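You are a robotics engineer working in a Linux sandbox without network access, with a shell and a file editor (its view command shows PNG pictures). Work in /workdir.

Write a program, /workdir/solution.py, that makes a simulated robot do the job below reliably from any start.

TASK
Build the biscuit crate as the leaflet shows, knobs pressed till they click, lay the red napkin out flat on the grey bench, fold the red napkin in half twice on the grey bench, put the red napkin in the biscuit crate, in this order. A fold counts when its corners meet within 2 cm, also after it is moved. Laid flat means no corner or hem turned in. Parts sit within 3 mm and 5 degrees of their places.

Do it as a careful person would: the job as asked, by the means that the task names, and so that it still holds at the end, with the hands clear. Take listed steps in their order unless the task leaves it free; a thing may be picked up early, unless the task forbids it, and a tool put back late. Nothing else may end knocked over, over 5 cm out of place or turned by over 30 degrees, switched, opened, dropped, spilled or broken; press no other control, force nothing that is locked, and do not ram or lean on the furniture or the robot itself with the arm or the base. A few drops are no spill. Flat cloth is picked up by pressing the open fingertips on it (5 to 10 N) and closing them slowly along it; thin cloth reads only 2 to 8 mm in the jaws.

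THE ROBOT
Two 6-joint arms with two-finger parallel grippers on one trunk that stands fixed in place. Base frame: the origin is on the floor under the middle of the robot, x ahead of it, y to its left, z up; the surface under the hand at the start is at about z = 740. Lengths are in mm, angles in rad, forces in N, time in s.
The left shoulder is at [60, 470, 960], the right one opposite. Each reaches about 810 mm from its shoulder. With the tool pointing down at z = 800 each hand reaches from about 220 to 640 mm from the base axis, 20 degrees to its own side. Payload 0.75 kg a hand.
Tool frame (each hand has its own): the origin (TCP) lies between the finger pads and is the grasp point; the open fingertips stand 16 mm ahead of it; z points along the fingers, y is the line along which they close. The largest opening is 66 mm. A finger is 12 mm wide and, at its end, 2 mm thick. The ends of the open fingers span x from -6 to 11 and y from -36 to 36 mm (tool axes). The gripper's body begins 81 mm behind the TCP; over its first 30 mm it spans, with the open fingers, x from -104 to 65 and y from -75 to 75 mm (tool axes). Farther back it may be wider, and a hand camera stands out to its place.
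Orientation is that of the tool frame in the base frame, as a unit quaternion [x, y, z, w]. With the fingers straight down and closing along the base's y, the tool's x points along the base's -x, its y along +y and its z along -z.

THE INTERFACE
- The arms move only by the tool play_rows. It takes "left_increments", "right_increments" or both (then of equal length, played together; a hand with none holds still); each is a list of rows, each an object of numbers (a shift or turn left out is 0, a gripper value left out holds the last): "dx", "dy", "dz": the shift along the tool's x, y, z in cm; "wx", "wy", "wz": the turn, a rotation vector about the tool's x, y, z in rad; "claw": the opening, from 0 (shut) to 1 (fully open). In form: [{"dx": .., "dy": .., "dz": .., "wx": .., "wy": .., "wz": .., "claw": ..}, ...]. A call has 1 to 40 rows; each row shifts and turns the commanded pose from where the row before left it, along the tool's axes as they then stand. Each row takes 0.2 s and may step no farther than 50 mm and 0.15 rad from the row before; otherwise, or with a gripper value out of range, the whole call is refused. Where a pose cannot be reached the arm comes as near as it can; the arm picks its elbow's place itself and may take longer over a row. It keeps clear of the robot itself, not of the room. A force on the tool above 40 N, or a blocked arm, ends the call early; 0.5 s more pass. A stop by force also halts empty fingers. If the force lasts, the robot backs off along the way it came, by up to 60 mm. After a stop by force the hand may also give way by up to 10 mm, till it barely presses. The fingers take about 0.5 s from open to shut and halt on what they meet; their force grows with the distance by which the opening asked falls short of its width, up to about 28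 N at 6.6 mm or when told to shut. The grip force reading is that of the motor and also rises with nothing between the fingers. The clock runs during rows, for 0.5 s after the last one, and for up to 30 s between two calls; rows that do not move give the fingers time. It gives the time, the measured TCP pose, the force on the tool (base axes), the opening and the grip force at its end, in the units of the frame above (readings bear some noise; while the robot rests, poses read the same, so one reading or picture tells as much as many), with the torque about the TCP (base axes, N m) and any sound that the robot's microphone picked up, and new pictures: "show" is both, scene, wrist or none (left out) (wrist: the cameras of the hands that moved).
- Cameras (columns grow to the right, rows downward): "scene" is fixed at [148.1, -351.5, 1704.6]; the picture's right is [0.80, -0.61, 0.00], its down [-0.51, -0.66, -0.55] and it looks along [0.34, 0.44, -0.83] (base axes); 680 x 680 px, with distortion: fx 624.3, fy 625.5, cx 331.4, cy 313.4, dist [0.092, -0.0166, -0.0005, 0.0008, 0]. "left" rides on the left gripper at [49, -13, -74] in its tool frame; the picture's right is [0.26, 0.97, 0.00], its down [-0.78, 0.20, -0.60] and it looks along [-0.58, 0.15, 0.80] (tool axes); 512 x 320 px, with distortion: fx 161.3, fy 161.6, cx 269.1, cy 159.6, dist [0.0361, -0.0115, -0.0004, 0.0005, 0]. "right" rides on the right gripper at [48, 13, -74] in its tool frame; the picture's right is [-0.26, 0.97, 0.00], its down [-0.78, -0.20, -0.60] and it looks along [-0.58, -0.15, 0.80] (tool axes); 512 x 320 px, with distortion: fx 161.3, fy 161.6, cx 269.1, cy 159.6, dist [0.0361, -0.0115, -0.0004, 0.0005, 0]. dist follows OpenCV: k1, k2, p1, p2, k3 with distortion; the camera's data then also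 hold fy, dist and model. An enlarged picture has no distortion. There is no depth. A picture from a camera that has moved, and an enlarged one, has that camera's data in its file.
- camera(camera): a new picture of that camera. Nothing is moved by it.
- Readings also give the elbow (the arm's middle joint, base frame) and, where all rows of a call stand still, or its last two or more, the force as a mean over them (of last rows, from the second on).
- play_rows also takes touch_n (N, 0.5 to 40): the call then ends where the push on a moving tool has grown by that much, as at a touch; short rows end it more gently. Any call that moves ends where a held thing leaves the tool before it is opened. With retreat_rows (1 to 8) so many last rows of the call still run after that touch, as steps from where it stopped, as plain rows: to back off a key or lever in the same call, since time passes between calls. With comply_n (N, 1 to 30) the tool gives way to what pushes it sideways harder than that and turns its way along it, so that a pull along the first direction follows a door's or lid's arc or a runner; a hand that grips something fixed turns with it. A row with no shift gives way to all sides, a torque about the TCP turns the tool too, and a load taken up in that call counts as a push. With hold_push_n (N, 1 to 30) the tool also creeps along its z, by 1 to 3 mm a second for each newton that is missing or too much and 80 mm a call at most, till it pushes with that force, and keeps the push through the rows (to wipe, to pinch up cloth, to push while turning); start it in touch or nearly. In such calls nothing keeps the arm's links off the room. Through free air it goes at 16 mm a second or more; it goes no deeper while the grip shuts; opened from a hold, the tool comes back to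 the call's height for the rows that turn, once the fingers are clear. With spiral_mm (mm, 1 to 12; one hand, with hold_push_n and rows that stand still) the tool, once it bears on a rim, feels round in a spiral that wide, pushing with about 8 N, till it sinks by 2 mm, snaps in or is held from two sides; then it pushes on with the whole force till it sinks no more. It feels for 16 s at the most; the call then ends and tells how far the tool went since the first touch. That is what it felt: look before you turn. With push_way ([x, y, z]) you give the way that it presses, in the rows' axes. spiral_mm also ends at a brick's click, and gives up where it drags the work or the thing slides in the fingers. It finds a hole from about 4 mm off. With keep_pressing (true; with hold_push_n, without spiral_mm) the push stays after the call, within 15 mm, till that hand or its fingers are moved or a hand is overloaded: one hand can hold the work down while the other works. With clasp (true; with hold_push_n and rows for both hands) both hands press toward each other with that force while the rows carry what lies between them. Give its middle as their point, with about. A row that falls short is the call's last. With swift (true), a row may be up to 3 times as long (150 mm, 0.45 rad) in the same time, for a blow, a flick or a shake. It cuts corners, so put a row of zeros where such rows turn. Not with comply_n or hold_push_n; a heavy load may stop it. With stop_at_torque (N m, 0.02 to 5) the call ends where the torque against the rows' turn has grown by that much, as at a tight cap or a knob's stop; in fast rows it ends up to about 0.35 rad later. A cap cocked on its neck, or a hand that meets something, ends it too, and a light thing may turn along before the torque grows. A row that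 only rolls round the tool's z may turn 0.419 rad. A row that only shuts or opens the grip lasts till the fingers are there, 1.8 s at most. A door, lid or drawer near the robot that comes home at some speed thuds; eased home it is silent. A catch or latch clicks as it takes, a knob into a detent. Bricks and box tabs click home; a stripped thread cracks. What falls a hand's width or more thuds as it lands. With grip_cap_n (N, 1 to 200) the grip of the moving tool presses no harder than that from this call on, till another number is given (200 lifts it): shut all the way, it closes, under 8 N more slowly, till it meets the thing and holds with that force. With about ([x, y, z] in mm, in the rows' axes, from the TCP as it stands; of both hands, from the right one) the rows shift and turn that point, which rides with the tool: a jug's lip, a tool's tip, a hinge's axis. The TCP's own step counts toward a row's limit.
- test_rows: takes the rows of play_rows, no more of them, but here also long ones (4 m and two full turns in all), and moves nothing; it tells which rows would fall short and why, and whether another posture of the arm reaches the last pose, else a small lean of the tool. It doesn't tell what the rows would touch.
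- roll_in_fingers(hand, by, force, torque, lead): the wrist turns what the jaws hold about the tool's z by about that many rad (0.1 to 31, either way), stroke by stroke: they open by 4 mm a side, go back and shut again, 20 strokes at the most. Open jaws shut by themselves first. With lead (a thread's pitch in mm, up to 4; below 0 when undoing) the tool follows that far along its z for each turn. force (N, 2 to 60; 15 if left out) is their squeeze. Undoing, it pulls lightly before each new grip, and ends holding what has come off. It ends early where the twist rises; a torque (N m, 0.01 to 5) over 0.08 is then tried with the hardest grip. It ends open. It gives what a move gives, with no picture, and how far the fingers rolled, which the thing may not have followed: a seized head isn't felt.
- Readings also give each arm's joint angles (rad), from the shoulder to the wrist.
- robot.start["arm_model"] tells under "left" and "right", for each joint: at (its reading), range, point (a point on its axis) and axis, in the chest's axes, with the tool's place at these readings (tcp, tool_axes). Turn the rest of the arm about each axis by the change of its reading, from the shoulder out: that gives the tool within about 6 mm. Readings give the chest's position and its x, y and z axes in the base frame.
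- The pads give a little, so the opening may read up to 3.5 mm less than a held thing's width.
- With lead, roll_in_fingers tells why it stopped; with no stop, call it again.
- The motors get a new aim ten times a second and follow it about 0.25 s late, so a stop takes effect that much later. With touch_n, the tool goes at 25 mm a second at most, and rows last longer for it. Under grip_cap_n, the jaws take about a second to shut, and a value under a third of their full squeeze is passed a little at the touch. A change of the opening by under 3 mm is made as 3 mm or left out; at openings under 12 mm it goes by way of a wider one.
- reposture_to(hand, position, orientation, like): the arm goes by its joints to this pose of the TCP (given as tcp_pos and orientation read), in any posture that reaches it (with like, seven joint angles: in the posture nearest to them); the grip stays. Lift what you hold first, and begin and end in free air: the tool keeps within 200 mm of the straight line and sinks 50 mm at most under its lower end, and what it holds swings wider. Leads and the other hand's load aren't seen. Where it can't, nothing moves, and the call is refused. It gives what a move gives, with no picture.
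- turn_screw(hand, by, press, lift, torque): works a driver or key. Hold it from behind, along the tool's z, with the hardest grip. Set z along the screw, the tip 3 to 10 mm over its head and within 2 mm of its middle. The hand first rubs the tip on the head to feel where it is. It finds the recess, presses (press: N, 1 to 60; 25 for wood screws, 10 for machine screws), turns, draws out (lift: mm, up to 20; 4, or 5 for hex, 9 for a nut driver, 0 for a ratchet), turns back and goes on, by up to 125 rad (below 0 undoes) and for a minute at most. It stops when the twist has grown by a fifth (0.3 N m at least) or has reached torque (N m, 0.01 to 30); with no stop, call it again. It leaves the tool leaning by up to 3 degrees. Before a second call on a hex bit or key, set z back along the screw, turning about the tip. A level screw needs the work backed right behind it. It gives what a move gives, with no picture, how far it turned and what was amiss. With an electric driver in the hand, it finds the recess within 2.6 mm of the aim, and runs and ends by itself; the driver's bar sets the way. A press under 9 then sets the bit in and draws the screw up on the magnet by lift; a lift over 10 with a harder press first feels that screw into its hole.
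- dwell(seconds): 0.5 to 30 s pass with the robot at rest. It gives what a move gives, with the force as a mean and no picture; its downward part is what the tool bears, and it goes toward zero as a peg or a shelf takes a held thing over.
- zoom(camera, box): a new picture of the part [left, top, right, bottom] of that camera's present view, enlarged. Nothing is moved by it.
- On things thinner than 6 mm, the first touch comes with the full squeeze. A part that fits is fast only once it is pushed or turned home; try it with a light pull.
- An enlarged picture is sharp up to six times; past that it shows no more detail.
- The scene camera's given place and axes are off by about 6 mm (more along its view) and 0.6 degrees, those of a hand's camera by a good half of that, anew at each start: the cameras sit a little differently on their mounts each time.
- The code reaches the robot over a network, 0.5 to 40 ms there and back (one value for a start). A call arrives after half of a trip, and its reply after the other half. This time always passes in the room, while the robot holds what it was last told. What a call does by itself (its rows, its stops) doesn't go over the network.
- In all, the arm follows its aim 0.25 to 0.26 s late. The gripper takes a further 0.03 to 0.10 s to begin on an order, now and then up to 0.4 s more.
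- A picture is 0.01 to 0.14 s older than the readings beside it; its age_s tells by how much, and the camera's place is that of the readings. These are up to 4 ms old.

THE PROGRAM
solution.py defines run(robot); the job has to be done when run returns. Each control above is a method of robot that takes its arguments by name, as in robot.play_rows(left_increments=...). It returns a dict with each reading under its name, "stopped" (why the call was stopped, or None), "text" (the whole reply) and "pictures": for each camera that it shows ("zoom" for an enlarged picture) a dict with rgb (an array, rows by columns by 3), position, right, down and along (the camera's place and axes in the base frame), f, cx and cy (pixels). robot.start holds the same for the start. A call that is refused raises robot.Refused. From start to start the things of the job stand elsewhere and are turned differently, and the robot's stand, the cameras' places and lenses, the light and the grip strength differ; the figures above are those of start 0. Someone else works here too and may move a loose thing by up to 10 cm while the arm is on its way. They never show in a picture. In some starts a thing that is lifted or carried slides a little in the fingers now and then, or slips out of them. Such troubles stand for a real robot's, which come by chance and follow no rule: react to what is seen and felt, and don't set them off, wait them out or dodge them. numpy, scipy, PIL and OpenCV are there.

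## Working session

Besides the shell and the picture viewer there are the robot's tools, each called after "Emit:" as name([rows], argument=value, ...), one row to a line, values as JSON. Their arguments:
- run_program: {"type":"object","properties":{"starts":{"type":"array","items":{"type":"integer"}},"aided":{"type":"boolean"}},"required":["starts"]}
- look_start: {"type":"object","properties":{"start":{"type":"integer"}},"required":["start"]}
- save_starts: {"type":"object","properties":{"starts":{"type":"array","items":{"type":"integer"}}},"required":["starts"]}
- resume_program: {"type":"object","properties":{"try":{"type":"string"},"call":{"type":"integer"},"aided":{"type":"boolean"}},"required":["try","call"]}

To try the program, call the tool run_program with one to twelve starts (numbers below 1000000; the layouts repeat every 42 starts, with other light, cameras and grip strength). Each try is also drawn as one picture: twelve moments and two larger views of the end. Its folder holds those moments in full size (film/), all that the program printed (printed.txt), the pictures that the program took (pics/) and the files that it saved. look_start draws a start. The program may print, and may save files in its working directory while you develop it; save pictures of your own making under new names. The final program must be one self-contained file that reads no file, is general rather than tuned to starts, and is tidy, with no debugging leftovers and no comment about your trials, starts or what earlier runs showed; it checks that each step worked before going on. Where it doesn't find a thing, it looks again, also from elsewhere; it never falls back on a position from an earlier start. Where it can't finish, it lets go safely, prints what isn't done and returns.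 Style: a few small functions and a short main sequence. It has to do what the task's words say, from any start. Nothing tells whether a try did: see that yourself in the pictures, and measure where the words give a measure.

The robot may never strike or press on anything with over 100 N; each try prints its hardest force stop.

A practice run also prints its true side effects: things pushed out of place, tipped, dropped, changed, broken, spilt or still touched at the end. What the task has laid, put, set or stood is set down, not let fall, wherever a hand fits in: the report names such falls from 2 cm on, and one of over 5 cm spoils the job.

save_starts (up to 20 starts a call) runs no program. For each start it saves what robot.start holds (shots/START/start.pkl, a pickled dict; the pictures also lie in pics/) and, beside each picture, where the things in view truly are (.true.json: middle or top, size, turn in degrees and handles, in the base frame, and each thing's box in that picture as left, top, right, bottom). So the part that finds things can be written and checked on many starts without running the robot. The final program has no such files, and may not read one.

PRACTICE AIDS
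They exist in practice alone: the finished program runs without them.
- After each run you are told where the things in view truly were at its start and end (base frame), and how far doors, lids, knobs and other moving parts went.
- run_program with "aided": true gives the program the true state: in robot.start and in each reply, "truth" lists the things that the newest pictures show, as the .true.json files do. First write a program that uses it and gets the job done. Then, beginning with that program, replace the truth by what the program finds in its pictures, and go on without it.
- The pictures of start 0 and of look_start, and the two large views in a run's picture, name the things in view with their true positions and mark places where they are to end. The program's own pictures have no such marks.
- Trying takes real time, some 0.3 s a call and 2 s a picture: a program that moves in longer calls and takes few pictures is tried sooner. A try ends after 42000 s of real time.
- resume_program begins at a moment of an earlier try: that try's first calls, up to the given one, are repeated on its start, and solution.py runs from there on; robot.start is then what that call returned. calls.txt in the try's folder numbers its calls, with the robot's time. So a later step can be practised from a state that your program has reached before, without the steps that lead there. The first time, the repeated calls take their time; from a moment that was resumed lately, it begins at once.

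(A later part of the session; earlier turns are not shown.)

View /workdir/tmp/m.jpg

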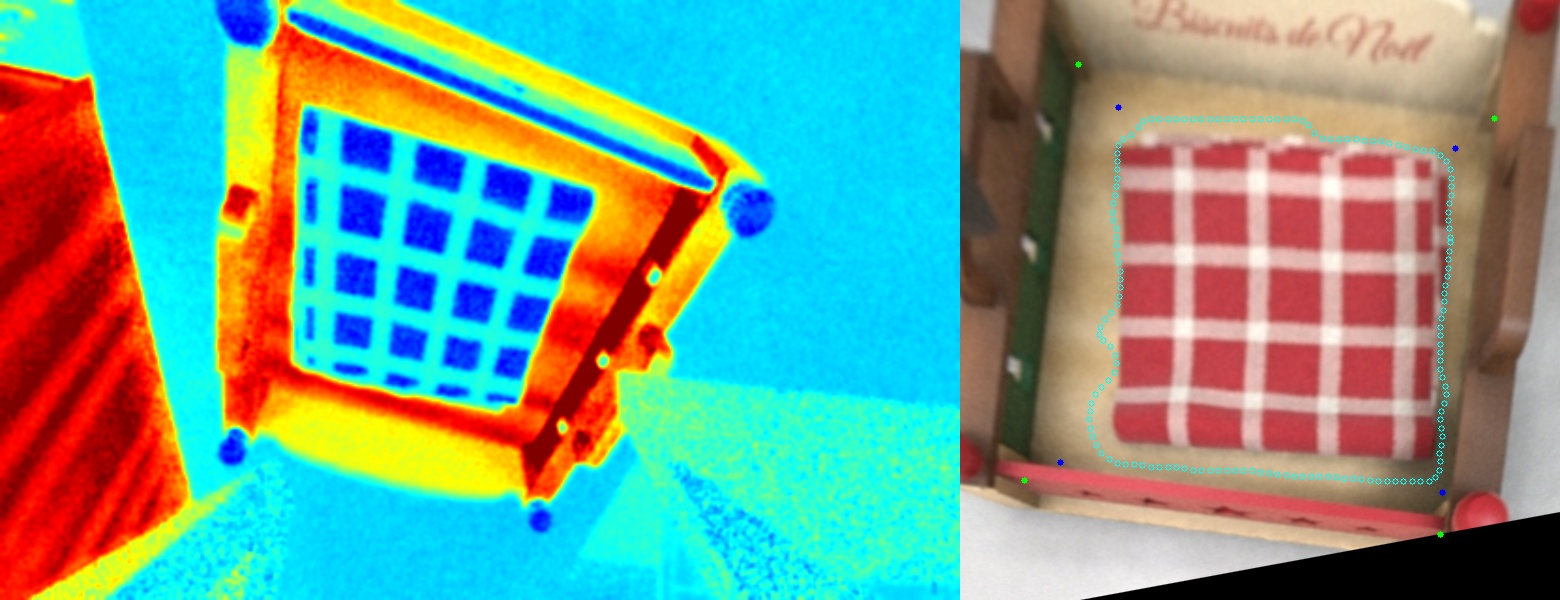

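```bash
cd /workdir && cat lib/m_hold.py lib/n_flat.py
```

```text
# ---------------------------------------------------------------- holding the napkin
# A stance is a tool pose as six numbers that can be blended: the place of the fingertips,
# the hand's lean (a level rotation vector) and its turn about the upright (degrees).

TIPS = frame([3.75, 0, TIP])             # the middle of the fingers' ends, in the tool's frame
HOVER = BENCH + 115
BRINK = 256.0                            # fingertips are set down beyond this, clear of the bench's edge
LEANS = np.arange(-0.72, 0.73, 0.08)
DEPTH = 30.0                             # how much of a single hem a hand takes
GRIPS = {1: 2.0, 2: 2.3, 4: 3.0}         # the opening that holds so many layers without creasing them


def side_of(arm):
    return 1 if arm.side == "left" else -1


def tipped(toward, angle):
    """The lean that takes the hand's body toward a level direction."""
    return angle * np.cross(Z, toward)[:2]


def posed(stance):
    return frame(stance[:3], rotation([*stance[3:5], 0]) @ pointing_down(stance[5])) @ inv(TIPS)


def within_roll(arm, point, yaw, limit=180):
    """The turn about the upright as the wrist has to reach it, with the hand at a point."""
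    waist = heading(point - arm.shoulder)
    return waist + np.clip(wrap(yaw - waist), -limit, limit)


def stance_of(arm):
    axes, point = arm.goal[:3, :3], (arm.goal @ TIPS)[:3, 3]
    lean = unit(np.cross(-Z, axes[:, 2])) * np.arccos(np.clip(-axes[2, 2], -1, 1))
    return np.r_[point, lean[:2], within_roll(arm, point, heading(-rotation(-lean) @ axes[:, 0]))]


def moved(stance, by):
    return stance + np.r_[by, 0, 0, 0]


def eased(arm, stance):
    """The stance with the hand leaning back toward its shoulder as far as the arm needs."""
    def effort(tilt):
        q = arm.posture(posed(stance + tilt * back))
        return np.inf if q is None else strain(q) + 3 * tilt ** 2
    back = np.r_[0, 0, 0, np.cross(level(heading(stance[:3] - arm.shoulder)), Z)]
    return stance + min(np.arange(0, 1.4, 0.06), key=effort) * back


def holding(arm, point, inward, lean=(0, 0)):
    """A stance with the fingertips at a point and the inner finger toward a heading."""
    return eased(arm, np.r_[point, lean, within_roll(arm, np.array(point), inward - 90 * arm.inner, 160)])


def at_height(arm, height):
    now = stance_of(arm)
    return eased(arm, moved(now, (BENCH + height - now[2]) * Z))


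def unblocked(arms):
    """After a stop: cloth that shifts in the fingers is no reason to break off, but anything else is."""
    arm = next(iter(arms))
    if "left the tool" not in arm.stopped:
        raise Failed("a hand has met something")
    return arm


def glide(routes, step=14.0, rest=1, width=None, **options):
    """Takes one or both hands through their stances, in step with each other."""
    paths = {arm: [stance_of(arm)] for arm in routes}
    for stops in zip(*routes.values()):
        changes = [np.abs(stop - path[-1]) for stop, path in zip(stops, paths.values())]
        count = 1 + int(max(max(np.linalg.norm(d[:3]) / step, np.hypot(*d[3:5]) / 0.08, d[5] / 6) for d in changes))
        for stop, path in zip(stops, paths.values()):
            path += list(np.linspace(path[-1], stop, count + 1)[1:])
    paths = {arm: [posed(s) for s in path[1:] + path[-1:] * rest] for arm, path in paths.items()}
    while not play(paths, width, **options):
        arm = unblocked(paths)
        done = np.argmin([np.linalg.norm(gap(arm.pose, T)[:3]) for T in paths[arm]])
        paths = {arm: path[done:] for arm, path in paths.items()}


def bear(arms, force):
    """Has the fingertips, which rest on something, press on it with this force."""
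    aims = {}
    for arm in arms:
        start, arm.goal = arm.aim, shifted(arm.goal, (arm.pose[2, 3] - arm.goal[2, 3]) * Z)
        arm.aims([arm.goal], False)
        step = gap(start, arm.leaning(-force * Z))
        aims[arm] = [nudged(start, k * step) for k in (0, 0.25, 0.5, 0.75, 1, 1)]
    send({arm: [arm.goal] for arm in arms}, aims)


def come_near(stances, width):
    glide({arm: [moved(stance, 12 * Z)] for arm, stance in stances.items()}, width=width)
    for arm in stances:
        arm.settle()


def touch(stances):
    """Sets the fingertips down afresh, wherever they stand."""
    glide({arm: [moved(stance_of(arm), max(stance[2] + 7 - stance_of(arm)[2], 0) * Z), moved(stance, 7 * Z), moved(stance, -5 * Z)]
           for arm, stance in stances.items()}, 3, 2)


def lift_off(arms, height, **options):
    for arm in arms:
        arm.trim = np.zeros(6)
    glide({arm: [moved(stance_of(arm), k ** 1.6 * height * Z) for k in np.linspace(0.2, 1, 6)] for arm in arms}, rest=0, **options)


def back_off(arms, height=100):
    glide({arm: [at_height(arm, max(height, stance_of(arm)[2] - BENCH))] for arm in arms}, 20, 0)


def footing(cell, arm, spot, inward, opening, inners=(1, -1), leans=LEANS, floor=0.0):
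    """The easiest way to set both fingertips on the bench round a spot, in line with a heading:
    its cost, the stance, and which finger is ahead."""
    hand, ways = hand_points(opening), [(np.inf, None, 0)]
    for inner, lean in itertools.product(inners, leans if spot[0] - abs(level(inward)[0]) * opening / 2 > BRINK else ()):
        stance = np.r_[spot[:2], BENCH + floor + 2 + 5 * abs(lean), lean * level(inward)[:2], within_roll(arm, spot, inward - 90 * inner)]
        cost = 4 * lean ** 2 + column(arm, posed(stance), HOVER)[0]
        clear = all(between_hands(shifted(posed(stance), up * Z), cell.other(arm).goal) > 8 for up in (0, 55, 115))
        if cost < ways[-1][0] and clear and cell.room_over(apply(posed(stance), hand[hand[:, 2] < -5])) > 8:
            ways.append((cost, stance, inner))
    return ways[-1]


def tilted(arm, stance, slope):
    """The stance with the inner fingertip raised and the outer one lowered."""
    return stance + np.r_[0, 0, 0, tipped(-arm.inner * level(stance[5] + 90), slope), 0]


def tip_height(arm, finger):
    """How high the inner (1) or the outer (-1) fingertip is."""
    return apply(arm.pose @ TIPS, finger * arm.inner * (arm.width / 2 + 1) * Y)[2]


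def straddle(stances, opening, layers):
    """Presses the outer fingertip of each hand on the bench and the inner one on the cloth, having felt how high each is.
    Gives how much higher the inner one is set."""
    come_near(stances, opening)
    touch({arm: tilted(arm, stance, (3 + 0.7 * layers) / opening) for arm, stance in stances.items()})
    bench = {arm: tip_height(arm, -1) for arm in stances}
    stances = {arm: moved(stance, (bench[arm] - BENCH) * Z) for arm, stance in stances.items()}
    touch({arm: tilted(arm, stance, (0.7 * layers - 2.5) / opening) for arm, stance in stances.items()})
    rises = {arm: np.clip(tip_height(arm, 1) - bench[arm] + (0.7 if layers == 1 else -0.25), 0, 7) for arm in stances}
    touch({arm: tilted(arm, stance, rises[arm] / opening) for arm, stance in stances.items()})
    bear(stances, {1: 6, 2: 14, 4: 10}[layers])
    log('  straddle', *[np.array([bench[a] - BENCH, rises[a] - 0.7, tip_height(a, -1) - bench[a], tip_height(a, 1) - bench[a]]) for a in stances])
    return rises


def set_jaws(arms, width, only=None):
    """Works the fingers, or only those of some hands, while the hands stay as they are.
    Cloth that shifts in the fingers may stop this and end the hands' push, which is then given again."""
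    goals, aims = {arm: [arm.goal] for arm in arms}, {arm: arm.aim for arm in arms}
    hold = lambda rows, jaws: send(goals, {arm: [arm.aim] + [aims[arm]] * rows for arm in arms}, width, jaws, grip_cap_n=200)
    jaws = list(only or arms)
    for _ in range(3):
        if not jaws or hold(1, jaws):
            return
        log('   jaws stopped', width, [arm.width for arm in arms])
        hold(2, [])
        jaws = [arm for arm in jaws if abs(arm.width - max(width, 2)) > 3]


def gather(rises, opening, layers):
    """Nearly shuts each hand with both fingertips kept down, while it drifts toward the inner one."""
    starts = {arm: (tilted(arm, stance_of(arm), -rise / opening), arm.trim) for arm, rise in rises.items()}
    drift, narrowest, last = (0.25, 0.55 * opening, 14) if layers == 1 else (0.5, 10, 7)
    pose = lambda arm, w: posed(moved(tilted(arm, starts[arm][0], rises[arm] / max(w, narrowest)),
                                      (opening - w) * drift * arm.inner * level(starts[arm][0][5] + 90)))
    for _ in range(4):
        widths = np.r_[np.arange(max(arm.width for arm in rises) - 4, last + 2, -4), last]
        for arm in rises:
            arm.trim = starts[arm][1]
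        if play({arm: [pose(arm, w) for w in widths] for arm in rises}, widths, False, grip_cap_n=200) or "force" in arm.stopped:
            return


def clamp(arms, width):
    """Shuts the hands on the cloth. A fold that stands across the jaws is let loose once, so that it tips over."""
    set_jaws(arms, width)
    log('  clamp', [(arm.width, arm.squeeze) for arm in arms])
    for arm in arms:
        if arm.width > max(width, 2) + 4:
            log('  JAM', arm.side, arm.width)
            set_jaws(arms, min(arm.width + 5, OPENING), [arm])
            set_jaws(arms, width, [arm])


def nip(stances, opening, layers):
    """Presses the open fingertips on the cloth and shuts them slowly, so that a ridge rises between them."""
    come_near(stances, opening)
    touch(stances)
    bear(stances, 6)
    for width in np.arange(opening - 4, 12, -4):
        set_jaws(stances, width)
    clamp(stances, GRIPS[layers])
    w = [arm.width for arm in stances] #D
    lift_off(stances, 30, grip_cap_n=2 + 3 * layers)
    log('  PINCHED', w, [arm.width for arm in stances], [arm.squeeze for arm in stances])


def scoop(cell, hems, depth=DEPTH, layers=1, inners=None, leans=None):
    """Takes the napkin by a place on its edge for each hand (given with the heading into the cloth): one finger pins it,
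    the other slides in over the bench and pushes the edge up against the first. False if an edge is not there."""
    opening = min(depth + 16, OPENING)

    def plan(arm, point, inners):
        inward = hems[arm][1]
        spot = point + (depth + 1 - opening / 2) * level(inward)
        cost, stance, arm.inner = footing(cell, arm, spot, inward, opening, inners, leans[arm] if leans else LEANS)
        log('  plan', arm.side, cost, stance, arm.inner)
        return stance

    stances = {arm: plan(arm, hems[arm][0], [inners[arm]] if inners else (1, -1)) for arm in hems}
    if any(stance is None for stance in stances.values()):
        return False
    for arm, stance in stances.items():
        swing_over(arm, posed(stance), HOVER)
    glide({arm: [moved(stance, 55 * Z)] for arm, stance in stances.items()}, 20, 2, OPENING)
    edges = {arm: look_with(cell, arm, hem[0], 60).edge(*hem) for arm, hem in hems.items()}
    log('  edges', *hems.values(), *edges.values())
    stances = {arm: None if edge is None else plan(arm, edge, [arm.inner]) for arm, edge in edges.items()}
    if any(stance is None for stance in stances.values()):
        back_off(hems)
        return False
    gather(straddle(stances, opening, layers), opening, layers)
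    peek(hems, 'g', 28)
    clamp(hems, GRIPS[layers])
    w = [arm.width for arm in hems] #D
    lift_off(hems, 24, grip_cap_n=2 + 3 * layers)
    log('  SCOOPED', depth, w, [arm.width for arm in hems], [arm.squeeze for arm in hems])
    peek(hems, 'up')
    return True


def pluck(cell, arm, spot, floor=0.0):
    """Pinches the napkin up from above. False if the hand cannot get there."""
    ways = (footing(cell, arm, spot, inward, 34, floor=floor) for inward in cell.chance.uniform(0, 180, 4))
    _, stance, arm.inner = min(ways, key=lambda way: way[0])
    if stance is None:
        return False
    swing_over(arm, posed(stance), HOVER + 10 * floor)
    nip({arm: stance}, 34, 1)
    return True


def got_hold(*arms):
    """Whether each of the hands feels cloth between its fingers. If not, they let go."""
    if all(arm.squeeze > 0.25 for arm in arms):
        return True
    let_go(*arms)
    return False


def let_go(*arms):
    """Opens the hands just over the bench, so that what they hold springs out flat."""
    if any(stance_of(arm)[2] > BENCH + 45 for arm in arms):
        glide({arm: [at_height(arm, 28)] for arm in arms}, 10)
    any(play({arm: [arm.goal] * 3 for arm in arms}, 60, grip_cap_n=200) for _ in range(2))
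    back_off(arms)


def roll_out(arms, ahead, far, opening=50.0, clear=100):
    """Opens the hands low over the bench while the rear finger goes on toward a heading and tips the held hem over."""
    shares, paths = np.array([0.1, 0.25, 0.45, 0.7, 1, 1]), {}
    widths = 5 + (opening - 5) * np.minimum(1.5 * shares, 1)
    for arm in arms:
        front = arm.goal[:3, 1] * (arm.goal[:3, 1] @ level(ahead)) * [1, 1, 0]
        paths[arm] = [posed(eased(arm, moved(stance_of(arm), k * (far * level(ahead) + 6 * Z) + w / 2 * front))) for k, w in zip(shares, widths)]
    while not play(paths, widths, grip_cap_n=200):
        unblocked(arms)
        paths, widths = {arm: path[-3:] for arm, path in paths.items()}, widths[-3:]
    back_off(arms, clear)


def slide(routes, force=1.5):
    """Sets the shut fingertips of one or both hands on the napkin, and draws it along through their stances."""
    for arm, route in routes.items():
        swing_over(arm, posed(route[0]), HOVER)
    firsts = {arm: route[0] for arm, route in routes.items()}
    come_near(firsts, 0)
    touch(firsts)
    bear(routes, force)
    glide({arm: [moved(stance, (stance_of(arm)[2] - route[0][2]) * Z) for stance in route[1:]] for arm, route in routes.items()}, 7)
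    lift_off(routes, 40)
    back_off(routes)


def stroke(stances, hover=HOVER):
    """Smooths corners down, given a stance on the tip of each: the shut fingertips come out along the diagonal and sink on to the tip."""
    at = lambda arm, back, up: moved(stances[arm], back * arm.inner * level(stances[arm][5] + 90) + up * Z)
    for arm in stances:
        swing_over(arm, posed(at(arm, 42, 0)), hover)
    come_near({arm: at(arm, 42, 0) for arm in stances}, 0)
    glide({arm: [at(arm, back, up) for back, up in ((42, 6), (22, 4), (8, 1), (4, -2))] for arm in stances}, 5)
    lift_off(stances, 40)
    back_off(stances, hover - BENCH)


# ---------------------------------------------------------------- laying the napkin flat

MIDDLE = np.array([450, 0, BENCH + 1])   # where the napkin is laid out and folded
SPAN = SIDE - 2 * DEPTH + 2              # how far apart the hands are when they hold the two ends of a hem


def by_corner(T):
    """The places on a corner's two hems where it can be taken, each with the heading into the cloth."""
    return [(apply(T, (DEPTH - 1) * hem), heading(T[:3, :3] @ inward)) for hem, inward in ((X, Y), (Y, X))]


def hardship(cell, arm, hem, inners=(1, -1)):
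    return footing(cell, arm, hem[0] + (DEPTH / 2 - 7) * level(hem[1]), hem[1], DEPTH + 16, inners)[0]


def take_best(cell, offers, depth=DEPTH):
    """Of offers (cost, arm, place on the napkin's edge), takes the one that is easiest. Gives the arm, or None."""
    offers = sorted(((cost + cell.chance.uniform(0, 0.7) + 5 * sum(np.linalg.norm(hem[0] - spot) < 25 for spot in cell.missed), arm, hem)
                     for cost, arm, hem in offers), key=lambda offer: offer[0])
    rated = [(cost + hardship(cell, arm, hem), arm, hem) for cost, arm, hem in offers[:24]]
    cost, arm, hem = min(rated, key=lambda offer: offer[0], default=(np.inf, None, None))
    log('take best', cost, arm and arm.side, hem)
    if cost < 9:
        taken = scoop(cell, {arm: hem}, depth) and got_hold(arm)
        cell.missed = [] if taken else cell.missed[-3:] + [hem[0]]
        return arm if taken else None


def corner_offers(corners, arms):
    return [(50 * max(differs - 0.13, 0), arm, hem) for differs, T in corners for hem in by_corner(T) for arm in arms]


def rim_offers(look, arms, away_from):
    """Places on the napkin's outline: the cheapest are those on a hem, far from a given point."""
    rim = look.rim()
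    far = np.array([np.linalg.norm(point - away_from) for point, _, _ in rim])
    return [(4.5 - 2 * hemlike + (far.max() - d) / 30, arm, (point, inward)) for (point, inward, hemlike), d in zip(rim, far) for arm in arms]


def side_offers(look, tail, arm):
    """Places on the outline of the trailed napkin, about a third of a hem's length from its end."""
    for point, inward, hemlike in look.rim():
        far = np.linalg.norm(point - tail)
        if 80 < far < 150:
            yield abs(far - 112) / 25 + 4 * (1 - hemlike), arm, (point, inward)


def trail(arm, start, end, twist=0.0):
    """Lifts the napkin till it hangs free from one hand, and lowers it on a slope from one place to another,
    so that its lowest corner lies open behind."""
    start, end, now = np.r_[start, BENCH], np.r_[end, BENCH], stance_of(arm)
    x, y, facing = min(now[0], 590), now[1], now[5] + 90 * arm.inner
    stops = [x, max(y, -400), BENCH + 200], [x, max(y, -380), BENCH + 445], [x, max(y, min(start[1], -190)), BENCH + 445]
    stances = [holding(arm, stop, facing) for stop in stops]
    arm.inner, inward = -side_of(arm), heading(start - end) + twist
    glide({arm: stances + [holding(arm, start + 445 * Z, inward)]}, 22, 5)
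    nap(arm.robot, 'hung')
    glide({arm: [holding(arm, start + k * (end - start) + up * Z, inward) for k, up in ((0.25, 385), (0.6, 270), (1, 120))]})


def put_aside(cell):
    """Sees to it that the napkin is out of the crate's way, at the far right of the bench."""
    for _ in range(8):
        look = find_napkin(cell, (480, -270))
        nap(cell.robot, 'aside')
        log('in lane', np.sum(look.points[:, 0] < 535) * DOT ** 2, look.area)
        if np.sum(look.points[:, 0] < 535) * DOT ** 2 < 300:
            return
        arm = take_best(cell, corner_offers(look.corners(), [cell.right]) + rim_offers(look, [cell.right], look.points.mean(0)))
        if arm:
            trail(arm, (632, -215), (640, -410))
            let_go(arm)
    raise Failed("the napkin is in the crate's way")


def abreast(cell):
    """How each hand's inner finger has to point for the hands to stand side by side without twisting what they hold."""
    turned = wrap(90 - heading(stance_of(cell.left) - stance_of(cell.right)))
    return {arm: np.clip(stance_of(arm)[5] + turned + 44 * side_of(arm), -146, 146) - 44 * side_of(arm) + 90 * arm.inner for arm in cell.arms}


def hands_apart(cell):
    return np.linalg.norm((stance_of(cell.left) - stance_of(cell.right))[:3])


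def draw_out(cell, span, unsure=None):
    """Hangs the napkin from both hands in front of the bench, and draws it on to the bench over the edge, which wipes it open.
    A hand that may have either hem of its corner is turned toward the other hand."""
    inwards = {arm: -75 * side_of(arm) if arm is unsure else inward for arm, inward in abreast(cell).items()}
    route = lambda *stops: {arm: [holding(arm, [x, side_of(arm) * span / 2, BENCH + up], inward) for x, up in stops] for arm, inward in inwards.items()}
    log('lay out', span, [round(wrap(v)) for v in inwards.values()])
    back_off(cell.arms, 130)
    glide(route((380, 345), (210, 345)), 24, 2)
    nap(cell.robot, 'hang2')
    glide(route((210, 150), (260, 80)), 18)
    glide(route((400, 45), (540, 34), (602, 24)))


def lay_out(cell, span=SPAN, unsure=None):
    draw_out(cell, span, unsure)
    roll_out(cell.arms, 0, 24, 32)


def by_the_tail(cell, other):
    """With the hem beside the opposite corner in the other hand, the napkin hangs with a neighbouring corner lowest.
    Drawn out, it shows that corner, and the other hand takes it. False if no corner lies open there."""
    log('span')
    draw_out(cell, min(hands_apart(cell) + 8, 300))
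    nap(cell.robot, 'tri')
    let_go(other)
    for _ in range(2):
        look = look_over(cell, other, (400, 0))
        apex = look.points[np.argmin(look.points[:, 0])]
        near = [(differs, T) for differs, T in look.corners() if T[0, 3] < min(apex[0] + 45, 450)]
        log('apex', apex, [(round(d, 2), T[:2, 3].round()) for d, T in near])
        if take_best(cell, corner_offers(near, [other]) + (rim_offers(look, [other], apex + 400 * X) if apex[0] < 410 else [])):
            return True
    return False


def next_corner(cell, holder):
    """With one corner in a hand, trails the napkin over the bench and gets a neighbouring corner into the other hand.
    Where the first hand turns out to hold no corner, the other takes over by the trailing end. Gives the hand that was first, or None."""
    for _ in range(7):
        other, side = cell.other(holder), side_of(holder)
        park(other)
        trail(holder, (320, -150 * side), (575, 205 * side), cell.chance.uniform(-40, 40))
        nap(cell.robot, 'kite')
        look, head = look_over(cell, other, (420, -20 * side), 210), stance_of(holder)[:3] * [1, 1, 0] + BENCH * Z
        if look.area < 0.1 * SIDE ** 2 or np.linalg.norm(look.points - head, axis=1).min() > 130:
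            break
        tail = look.points[np.argmax((look.points - head) @ [-0.6, -0.8 * side, 0])]
        length, corners = np.linalg.norm(tail - head), [(c, np.linalg.norm(c[1][:3, 3] - head)) for c in look.corners()]
        flanks = [c for c, far in corners if c[0] < 0.165 and 170 < far < min(length - 70, 275)]
        log('KITE', length, tail, [(round(c[0], 2), round(far)) for c, far in corners], 'flanks', len(flanks), 'hems', 1)
        if length <= 335:
            offers = corner_offers([c for c, far in corners if far > 170], [other]) + rim_offers(look, [other], head + 100 * Z)
            if not any(take_best(cell, offers) for _ in range(2)):
                break
            let_go(holder)
            holder = other
        elif take_best(cell, corner_offers(flanks, [other])) or take_best(cell, side_offers(look, tail, other)) and by_the_tail(cell, other):
            return holder
    let_go(holder)


def pluck_up(cell, look):
    """Pinches the napkin somewhere well inside its outline. Gives the arm, or None."""
    inside = MAP[cv2.erode(np.uint8(look.mask), disc(22)) > 0]
    spot = cell.chance.choice(inside if len(inside) else look.points)
    arm = cell.left if spot[1] > 0 else cell.right
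    return arm if pluck(cell, arm, spot) and got_hold(arm) else None


def hem_hold(cell, arm, inner, look, corners, end, toward, inward):
    """Where a hand takes a hem by one end: next to a corner that lies open, or else well away from it.
    Gives a cost, whether it is next to the corner, and the place."""
    outline = look.outline()
    ways = [(4.0, False, (outline[np.argmin(np.linalg.norm(outline - end - 80 * unit(toward - end), axis=1))], inward))]
    for differs, T in corners:
        if np.linalg.norm(T[:3, 3] - end) < 50 and abs(wrap(heading(T[:, 0]) - inward, 90)) < 25:
            ways += [(25 * max(differs - 0.12, 0) + abs(wrap(hold[1] - inward)) / 90, True, hold) for hold in by_corner(T)]
    return min(((cost + hardship(cell, arm, hold, [inner]), at_corner, hold) for cost, at_corner, hold in ways), key=lambda way: way[0])


def lay_anew(cell, look):
    """Takes a napkin that lies fairly open by its near or its far hem, and lays it out again."""
    box, corners, offers = look.box(), look.corners(), []
    for ends, inners in itertools.product((box[[3, 0]], box[[2, 1]]), ((-1, 1), (1, 1), (-1, -1))):
        inward = heading(box.mean(0) - ends.mean(0))
        costs, at_corners, holds = zip(*(hem_hold(cell, arm, inner, look, corners, *pair, inward)
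                                         for arm, inner, pair in zip(cell.arms, inners, (ends, ends[::-1]))))
        if np.linalg.norm(holds[0][0] - holds[1][0]) > (218 if sum(inners) else 166):
            offers.append((sum(costs) + cell.chance.uniform(0, 2), all(at_corners), holds, inners))
    cost, by_corners, holds, inners = min(offers, key=lambda offer: offer[0], default=(np.inf, False, None, None))
    log('take hem', cost, by_corners, holds, inners, [round(o[0], 1) for o in offers], [(round(d, 2), T[:2, 3].round()) for d, T in corners])
    if cost < 16 and scoop(cell, dict(zip(cell.arms, holds)), inners=dict(zip(cell.arms, inners))) and got_hold(*cell.arms):
        lay_out(cell, SPAN if by_corners else hands_apart(cell) + 6)


def open_up(cell, look):
    """Gets two neighbouring corners of a crumpled or folded napkin into the hands, and lays it out."""
    holder = take_best(cell, corner_offers(look.corners(), cell.arms) + rim_offers(look, cell.arms, look.points.mean(0)))
    holder = holder or pluck_up(cell, look)
    holder = holder and next_corner(cell, holder)
    if holder:
        lay_out(cell, unsure=holder)


def in_place(corners):
    """Whether the napkin lies about square to the robot, where both hands can take it by the middle."""
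    return np.all(np.abs(corners.mean(0) - MIDDLE)[:2] < 40) and abs(heading(corners[1] - corners[0])) < 14


def smooth(cell, corners):
    """Strokes the corners of the open napkin down, two at a time."""
    for pair in (corners[[3, 0]], corners[[2, 1]]):
        stances = {}
        for arm, corner in zip(cell.arms, pair):
            _, stance, arm.inner = footing(cell, arm, corner, heading(corners.mean(0) - corner), 0)
            stances.update({} if stance is None else {arm: stance})
        if stances:
            stroke(stances)


def lay_flat(cell):
    """Works on the napkin, however it lies, till it is flat. Gives its corners."""
    near = (520, -150)
    while cell.has_time():
        look, near = find_napkin(cell, near), MIDDLE
        nap(cell.robot, 'round')
        if len(look.squares()) > 61 and in_place(look.box()):
            lies_flat(look) #D
            smooth(cell, look.box())
            look = find_napkin(cell, MIDDLE)
            nap(cell.robot, 'smooth')
            if lies_flat(look) and in_place(look.box()):
                checkpoint(cell, 'flat')
                return look.box()
        cell.layings = (cell.layings + 1) % 6 if look.area > 0.62 * SIDE ** 2 else 0
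        (lay_anew if cell.layings else open_up)(cell, look)
    raise Failed("the napkin is not laid flat")
```

```bash
cd /workdir && sed -n 110,275p lib/j_crate.py; cat t41.py
```

```text
                if np.linalg.norm(step) > 150:
                    watch_from(cell, bearing)
                find_crate(cell)
                log('  dragged', deg(gap(base.T, goal))[[0, 1, 5]], arm.force)
            arm.relax()
            arm.grip(46)
        arm.rise(CARRY + 15)
        find_crate(cell)
    raise Failed("the crate does not come to where it is needed")


def keep_in_reach(cell):
    """Draws the crate back if it has been moved."""
    if np.any(np.abs(gap(cell.base.T, CRATE_AT)[[0, 1, 5]]) > [30, 30, 0.25]):
        move_crate(cell, cell.left, CRATE_AT, 9)


def take_part(cell, part, hold, opening):
    """Lifts a side or a rail off the board. Gives the tool's pose on it."""
    arm = cell.left
    swing_over(arm, part.T @ hold, CARRY)
    arm.move(shifted(part.T @ hold, 60 * Z), width=opening, rest=1)
    arm.settle()
    part.expect(part.T, (3, 3, 0), (0.2, 0, 1))
    views = cell.views([part.corners], [arm], scene=False)
    cell.fit(views, [part])
    draw('take', views, [part], cell.things)
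    log('take', part.share, deg(gap(part.prior, part.T)))
    if part.share < 0.2:
        part.T = part.prior
        raise Failed("a side or a rail is not where it was")
    arm.move(shifted(part.T @ hold, 40 * Z), part.T @ hold, step=8, rest=1)
    arm.grip(0, 4)
    rep(arm, 'shut')
    hold = inv(part.T) @ arm.pose
    hold[1, 3] = 0
    arm.rise(arm.goal[2, 3] + 25, 6)
    arm.rise(CARRY + 25)
    rep(arm, 'lifted')
    check_grip(arm)
    return hold


def check_grip(arm):
    arm.read(arm.robot.dwell(seconds=0.5))
    if arm.width < 2.5:
        raise Failed("a part has slipped out of the fingers")


def best_fit(cell, views, part, starts, shift, tilt, enough=1.0):
    """Fits a part from each of some poses till one fit is good enough, and keeps the best."""
    fits = []
    for T in starts:
        cell.fit([(picture, Guess(eye.T, None, 0.5, 0.1)) for picture, eye in views], [part.expect(T, shift, tilt)], (14,) + NEAR)
        fits.append((part.share, part.T))
        if part.share > enough:
            break
    log('   best fit', [round(f[0], 2) for f in fits])
    share, part.T = max(fits, key=lambda pair: pair[0])
    return share


def find_part(cell, part, places):
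    """Looks for a side or a rail that has been moved or has fallen: at each of some places, and then round them."""
    arm, alike = cell.left, [thing for thing in cell.things if thing is not part and thing.shape.colour == part.shape.colour]
    for T, wide in [(T, wide) for wide in (False, True) for T in places]:
        arm.swing(aimed(arm, T[:3, 3], 330, heading(arm.shoulder - T[:3, 3]), 62))
        arm.grip(OPENING, 1)
        views, starts = cell.views([T[:3, 3] + block(*[np.multiply([-1, 1], 140 + 90 * wide)] * 2, [20])], [arm]), []
        for tilt in (0, 30, -30) + (90, -90) * wide:
            part.T = T @ frame(R=turn(X, tilt))
            if wide:
                search(views[1][0], views[1][1].T, [part], 130, range(-90, 90, 5), alike)
            starts += [part.T] + [part.T @ frame(20 * Z, turn(Y, slant)) for slant in (-11, 0, 11) if not wide and not tilt]
        share = best_fit(cell, views, part, starts, 8, (12, 4, 4), 0.55)
        draw('find', views, [part], cell.things)
        log('find part', share, part.T[:3, 3], part.T[:3, 2])
        if share > 0.3:
            return
    raise Failed("a side or a rail is not to be seen")


def watch_part(cell, part, hold):
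    """Looks at the part in the left hand and at the crate. Gives the tool's pose on the part."""
    arm, base = cell.left, cell.base
    check_grip(arm)
    part.T = arm.pose @ inv(hold)
    ends = [apply(part.T, block([x - 25, x + 25], [-20, 20], [-50, 40])) for x in (-105, 105)]
    views = cell.views(ends + [np.vstack([part.corners, base.corners])], [cell.right], scene=False)
    fit_both = lambda: cell.fit(views, [part.expect(part.T, (4, 1, 4), (0.7, 3, 0.7)), base.expect(base.T, (3, 3, 0), (0, 0, 1))])
    fit_both()
    if part.share < 0.4:                 # it may have slid in the fingers
        slides = [frame(hold[:3, 3] - down * Z, turn(Y, twist)) @ frame(-hold[:3, 3]) for down in (0, 12, 22) for twist in (0, -12, 12, -24, 24)]
        if best_fit(cell, views, part, [part.prior @ slide for slide in slides], (6, 1, 6), (0.7, 5, 0.7), 0.5) < 0.2:
            part.T = arm.pose @ inv(hold)
        fit_both()
    cell.place_crate(base.T)
    if base.share < 0.25:
        find_crate(cell)
    draw('watch', views, [part, base], cell.things)
    log('  watch', part.share, base.share, 'part', deg(gap(part.prior, part.T)), 'base', deg(gap(base.prior, base.T))[[0, 1, 5]], 'err', gap(arm.goal, arm.pose)[:3], 'F', arm.force)
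    return inv(part.T) @ arm.pose


def misfit(part, seat):
    """How far each end of a side or a rail is from its place, in the place's axes."""
    ends = np.array([-PITCH * X, PITCH * X])
    return apply(inv(seat) @ part.T, ends) - ends


def wiggle(arm, radius, twist):
    T = arm.goal
    circles = [np.r_[radius * min(1, a / 540) * level(a), 0, 0, twist * np.sin(np.radians(0.6 * a))] for a in range(0, 1080, 45)]
    arm.play([nudged(T, step) for step in circles] + [T, T], lead=False)


def fit_part(cell, part, place, bearing):
    """Takes a side or a rail from the board and lowers it into its place (given in the base's frame)."""
    arm = cell.left
    opening, entry = (28, PEG_TOP - POST_TOP) if part.shape is RAIL else (20, POST_TOP - FLOOR)
    places = (place, place @ frame(R=turn(Z, 180)))
    if part.T[2, 2] < 0.7:
        raise Failed("a side or a rail has fallen over")
    keep_in_reach(cell)
    hold, place = cheapest(arm, [(cost, part.T @ hold, cell.base.T @ p @ hold, hold, p) for cost, hold in wall_holds(part) for p in places])[3:]
    hold = take_part(cell, part, hold, opening)
    watch_from(cell, bearing)
    over = lambda up: shifted(cell.base.T @ place @ hold, up * Z)
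    highest = lambda: misfit(part, cell.base.T @ place)[:, 2].max()
    swing_over(arm, over(0), max(CARRY, over(PEG_TOP - place[2, 3] + 35)[2, 3]))
    for _ in range(8):
        for up, step in ((PEG_TOP - place[2, 3] + 14, 8), (entry + 6, 4)):
            arm.move(over(arm.goal[2, 3] - over(0)[2, 3] - 5), over(up), step=step, rest=1)
            arm.settle()
            hold = watch_part(cell, part, hold)
            log('   misfit', up, misfit(part, cell.base.T @ place).ravel())
        arm.move(over(entry + 4), over(entry - 10), step=2, rest=2)
        hold = watch_part(cell, part, hold)
        log('   misfit in', misfit(part, cell.base.T @ place).ravel())
        if highest() > entry - 4.5:
            wiggle(arm, 2.5, 0.01)
            hold = watch_part(cell, part, hold)
            log('   misfit wiggled', misfit(part, cell.base.T @ place).ravel())
        if highest() <= entry - 4.5:
            arm.move(over(entry - 13), over(-4), step=4, rest=2)
            hold = watch_part(cell, part, hold)
            log('   misfit down', misfit(part, cell.base.T @ place).ravel())
            if highest() < 2.5:
                break
        arm.rise(over(PEG_TOP - place[2, 3] + 35)[2, 3], 6)
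    else:
        raise Failed("a side or a rail does not go into its place")
    arm.relax(1)
    arm.grip(opening + 4)
    arm.rise(CARRY)
    cell.built[part] = place
    cell.place_crate(cell.base.T)


def build_walls(cell, parts):
    green, cream, red, other_green, rail, other_rail = parts
    for part, x, y in ((cream, 1, 0), (red, -1, 0), (green, 0, 1), (other_green, 0, -1), (rail, 0, 1), (other_rail, 0, -1)):
        log('== part', part.shape.colour, x, y)
        place = frame([x * PITCH, y * PITCH, POST_TOP if part.shape is RAIL else FLOOR], turn(Z, 90 * x))
        haunts = part.T, cell.base.T @ place
        persist(cell, lambda _: fit_part(cell, part, place, -70 if x < 0 else -110), 4, lambda _: find_part(cell, part, haunts))
exec(open('t31.py').read())
find_crate=lambda c: None
def ahead(c): c.place_crate(CRATE_AHEAD); c.room_over=relief(c.things); return c
tryit('ahead', lambda c: move_crate(c,c.right,CRATE_AHEAD,13))
tryit('back', lambda c: move_crate(ahead(c),c.right,CRATE_ASIDE,13))
def packet(tip,inw): 
    return np.array([tip+165*level(inw+45),tip,tip+165*level(inw-45),tip+233*level(inw)])
for end in (-575,-520):
    def go(c):
        ahead(c); c.bench_end=end
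        seq=[packet(TIP_AT+[-20,-30,0],115),packet(np.array([LANE,-405,741]),90),packet(np.array([LANE,end-46,741]),90)]
        globals()['laid_corners']=lambda *a: seq.pop(0)
        return hang_over(c)
    tryit(('hang',end),go)
    for x,a in itertools.product((-25,0,25),(-15,0,15)):
        def go(c):
            ahead(c); globals()['set_jaws']=lambda *a: None
            r=take_by_faces(c,np.array([LANE+x,end-46,741.]),90+a); return r
        tryit(('take',end,x,a),go)
find_bench_end=lambda c: look_over(c,c.right,(LANE,-510),170)
hang_over=lambda c:(np.array([LANE,-620,741.]),90)
neat=lambda *a: True
look_with=lambda cell,arm,middle,half,floor=0: FL(sq(628-450+10,-385-10,0,166,166))
for d in itertools.product((-13,13),(-13,13),(-8,8)):
    def go(c):
        c.place_crate(frame(CRATE_AHEAD[:3,3]+[.99*d[0],.99*d[1],0],turn(Z,-3+d[2]))); put_in(c); s=stance_of(c.right); tidy_in_crate(c); return s.round(2).tolist()
    tryit(('put',d),go)
```

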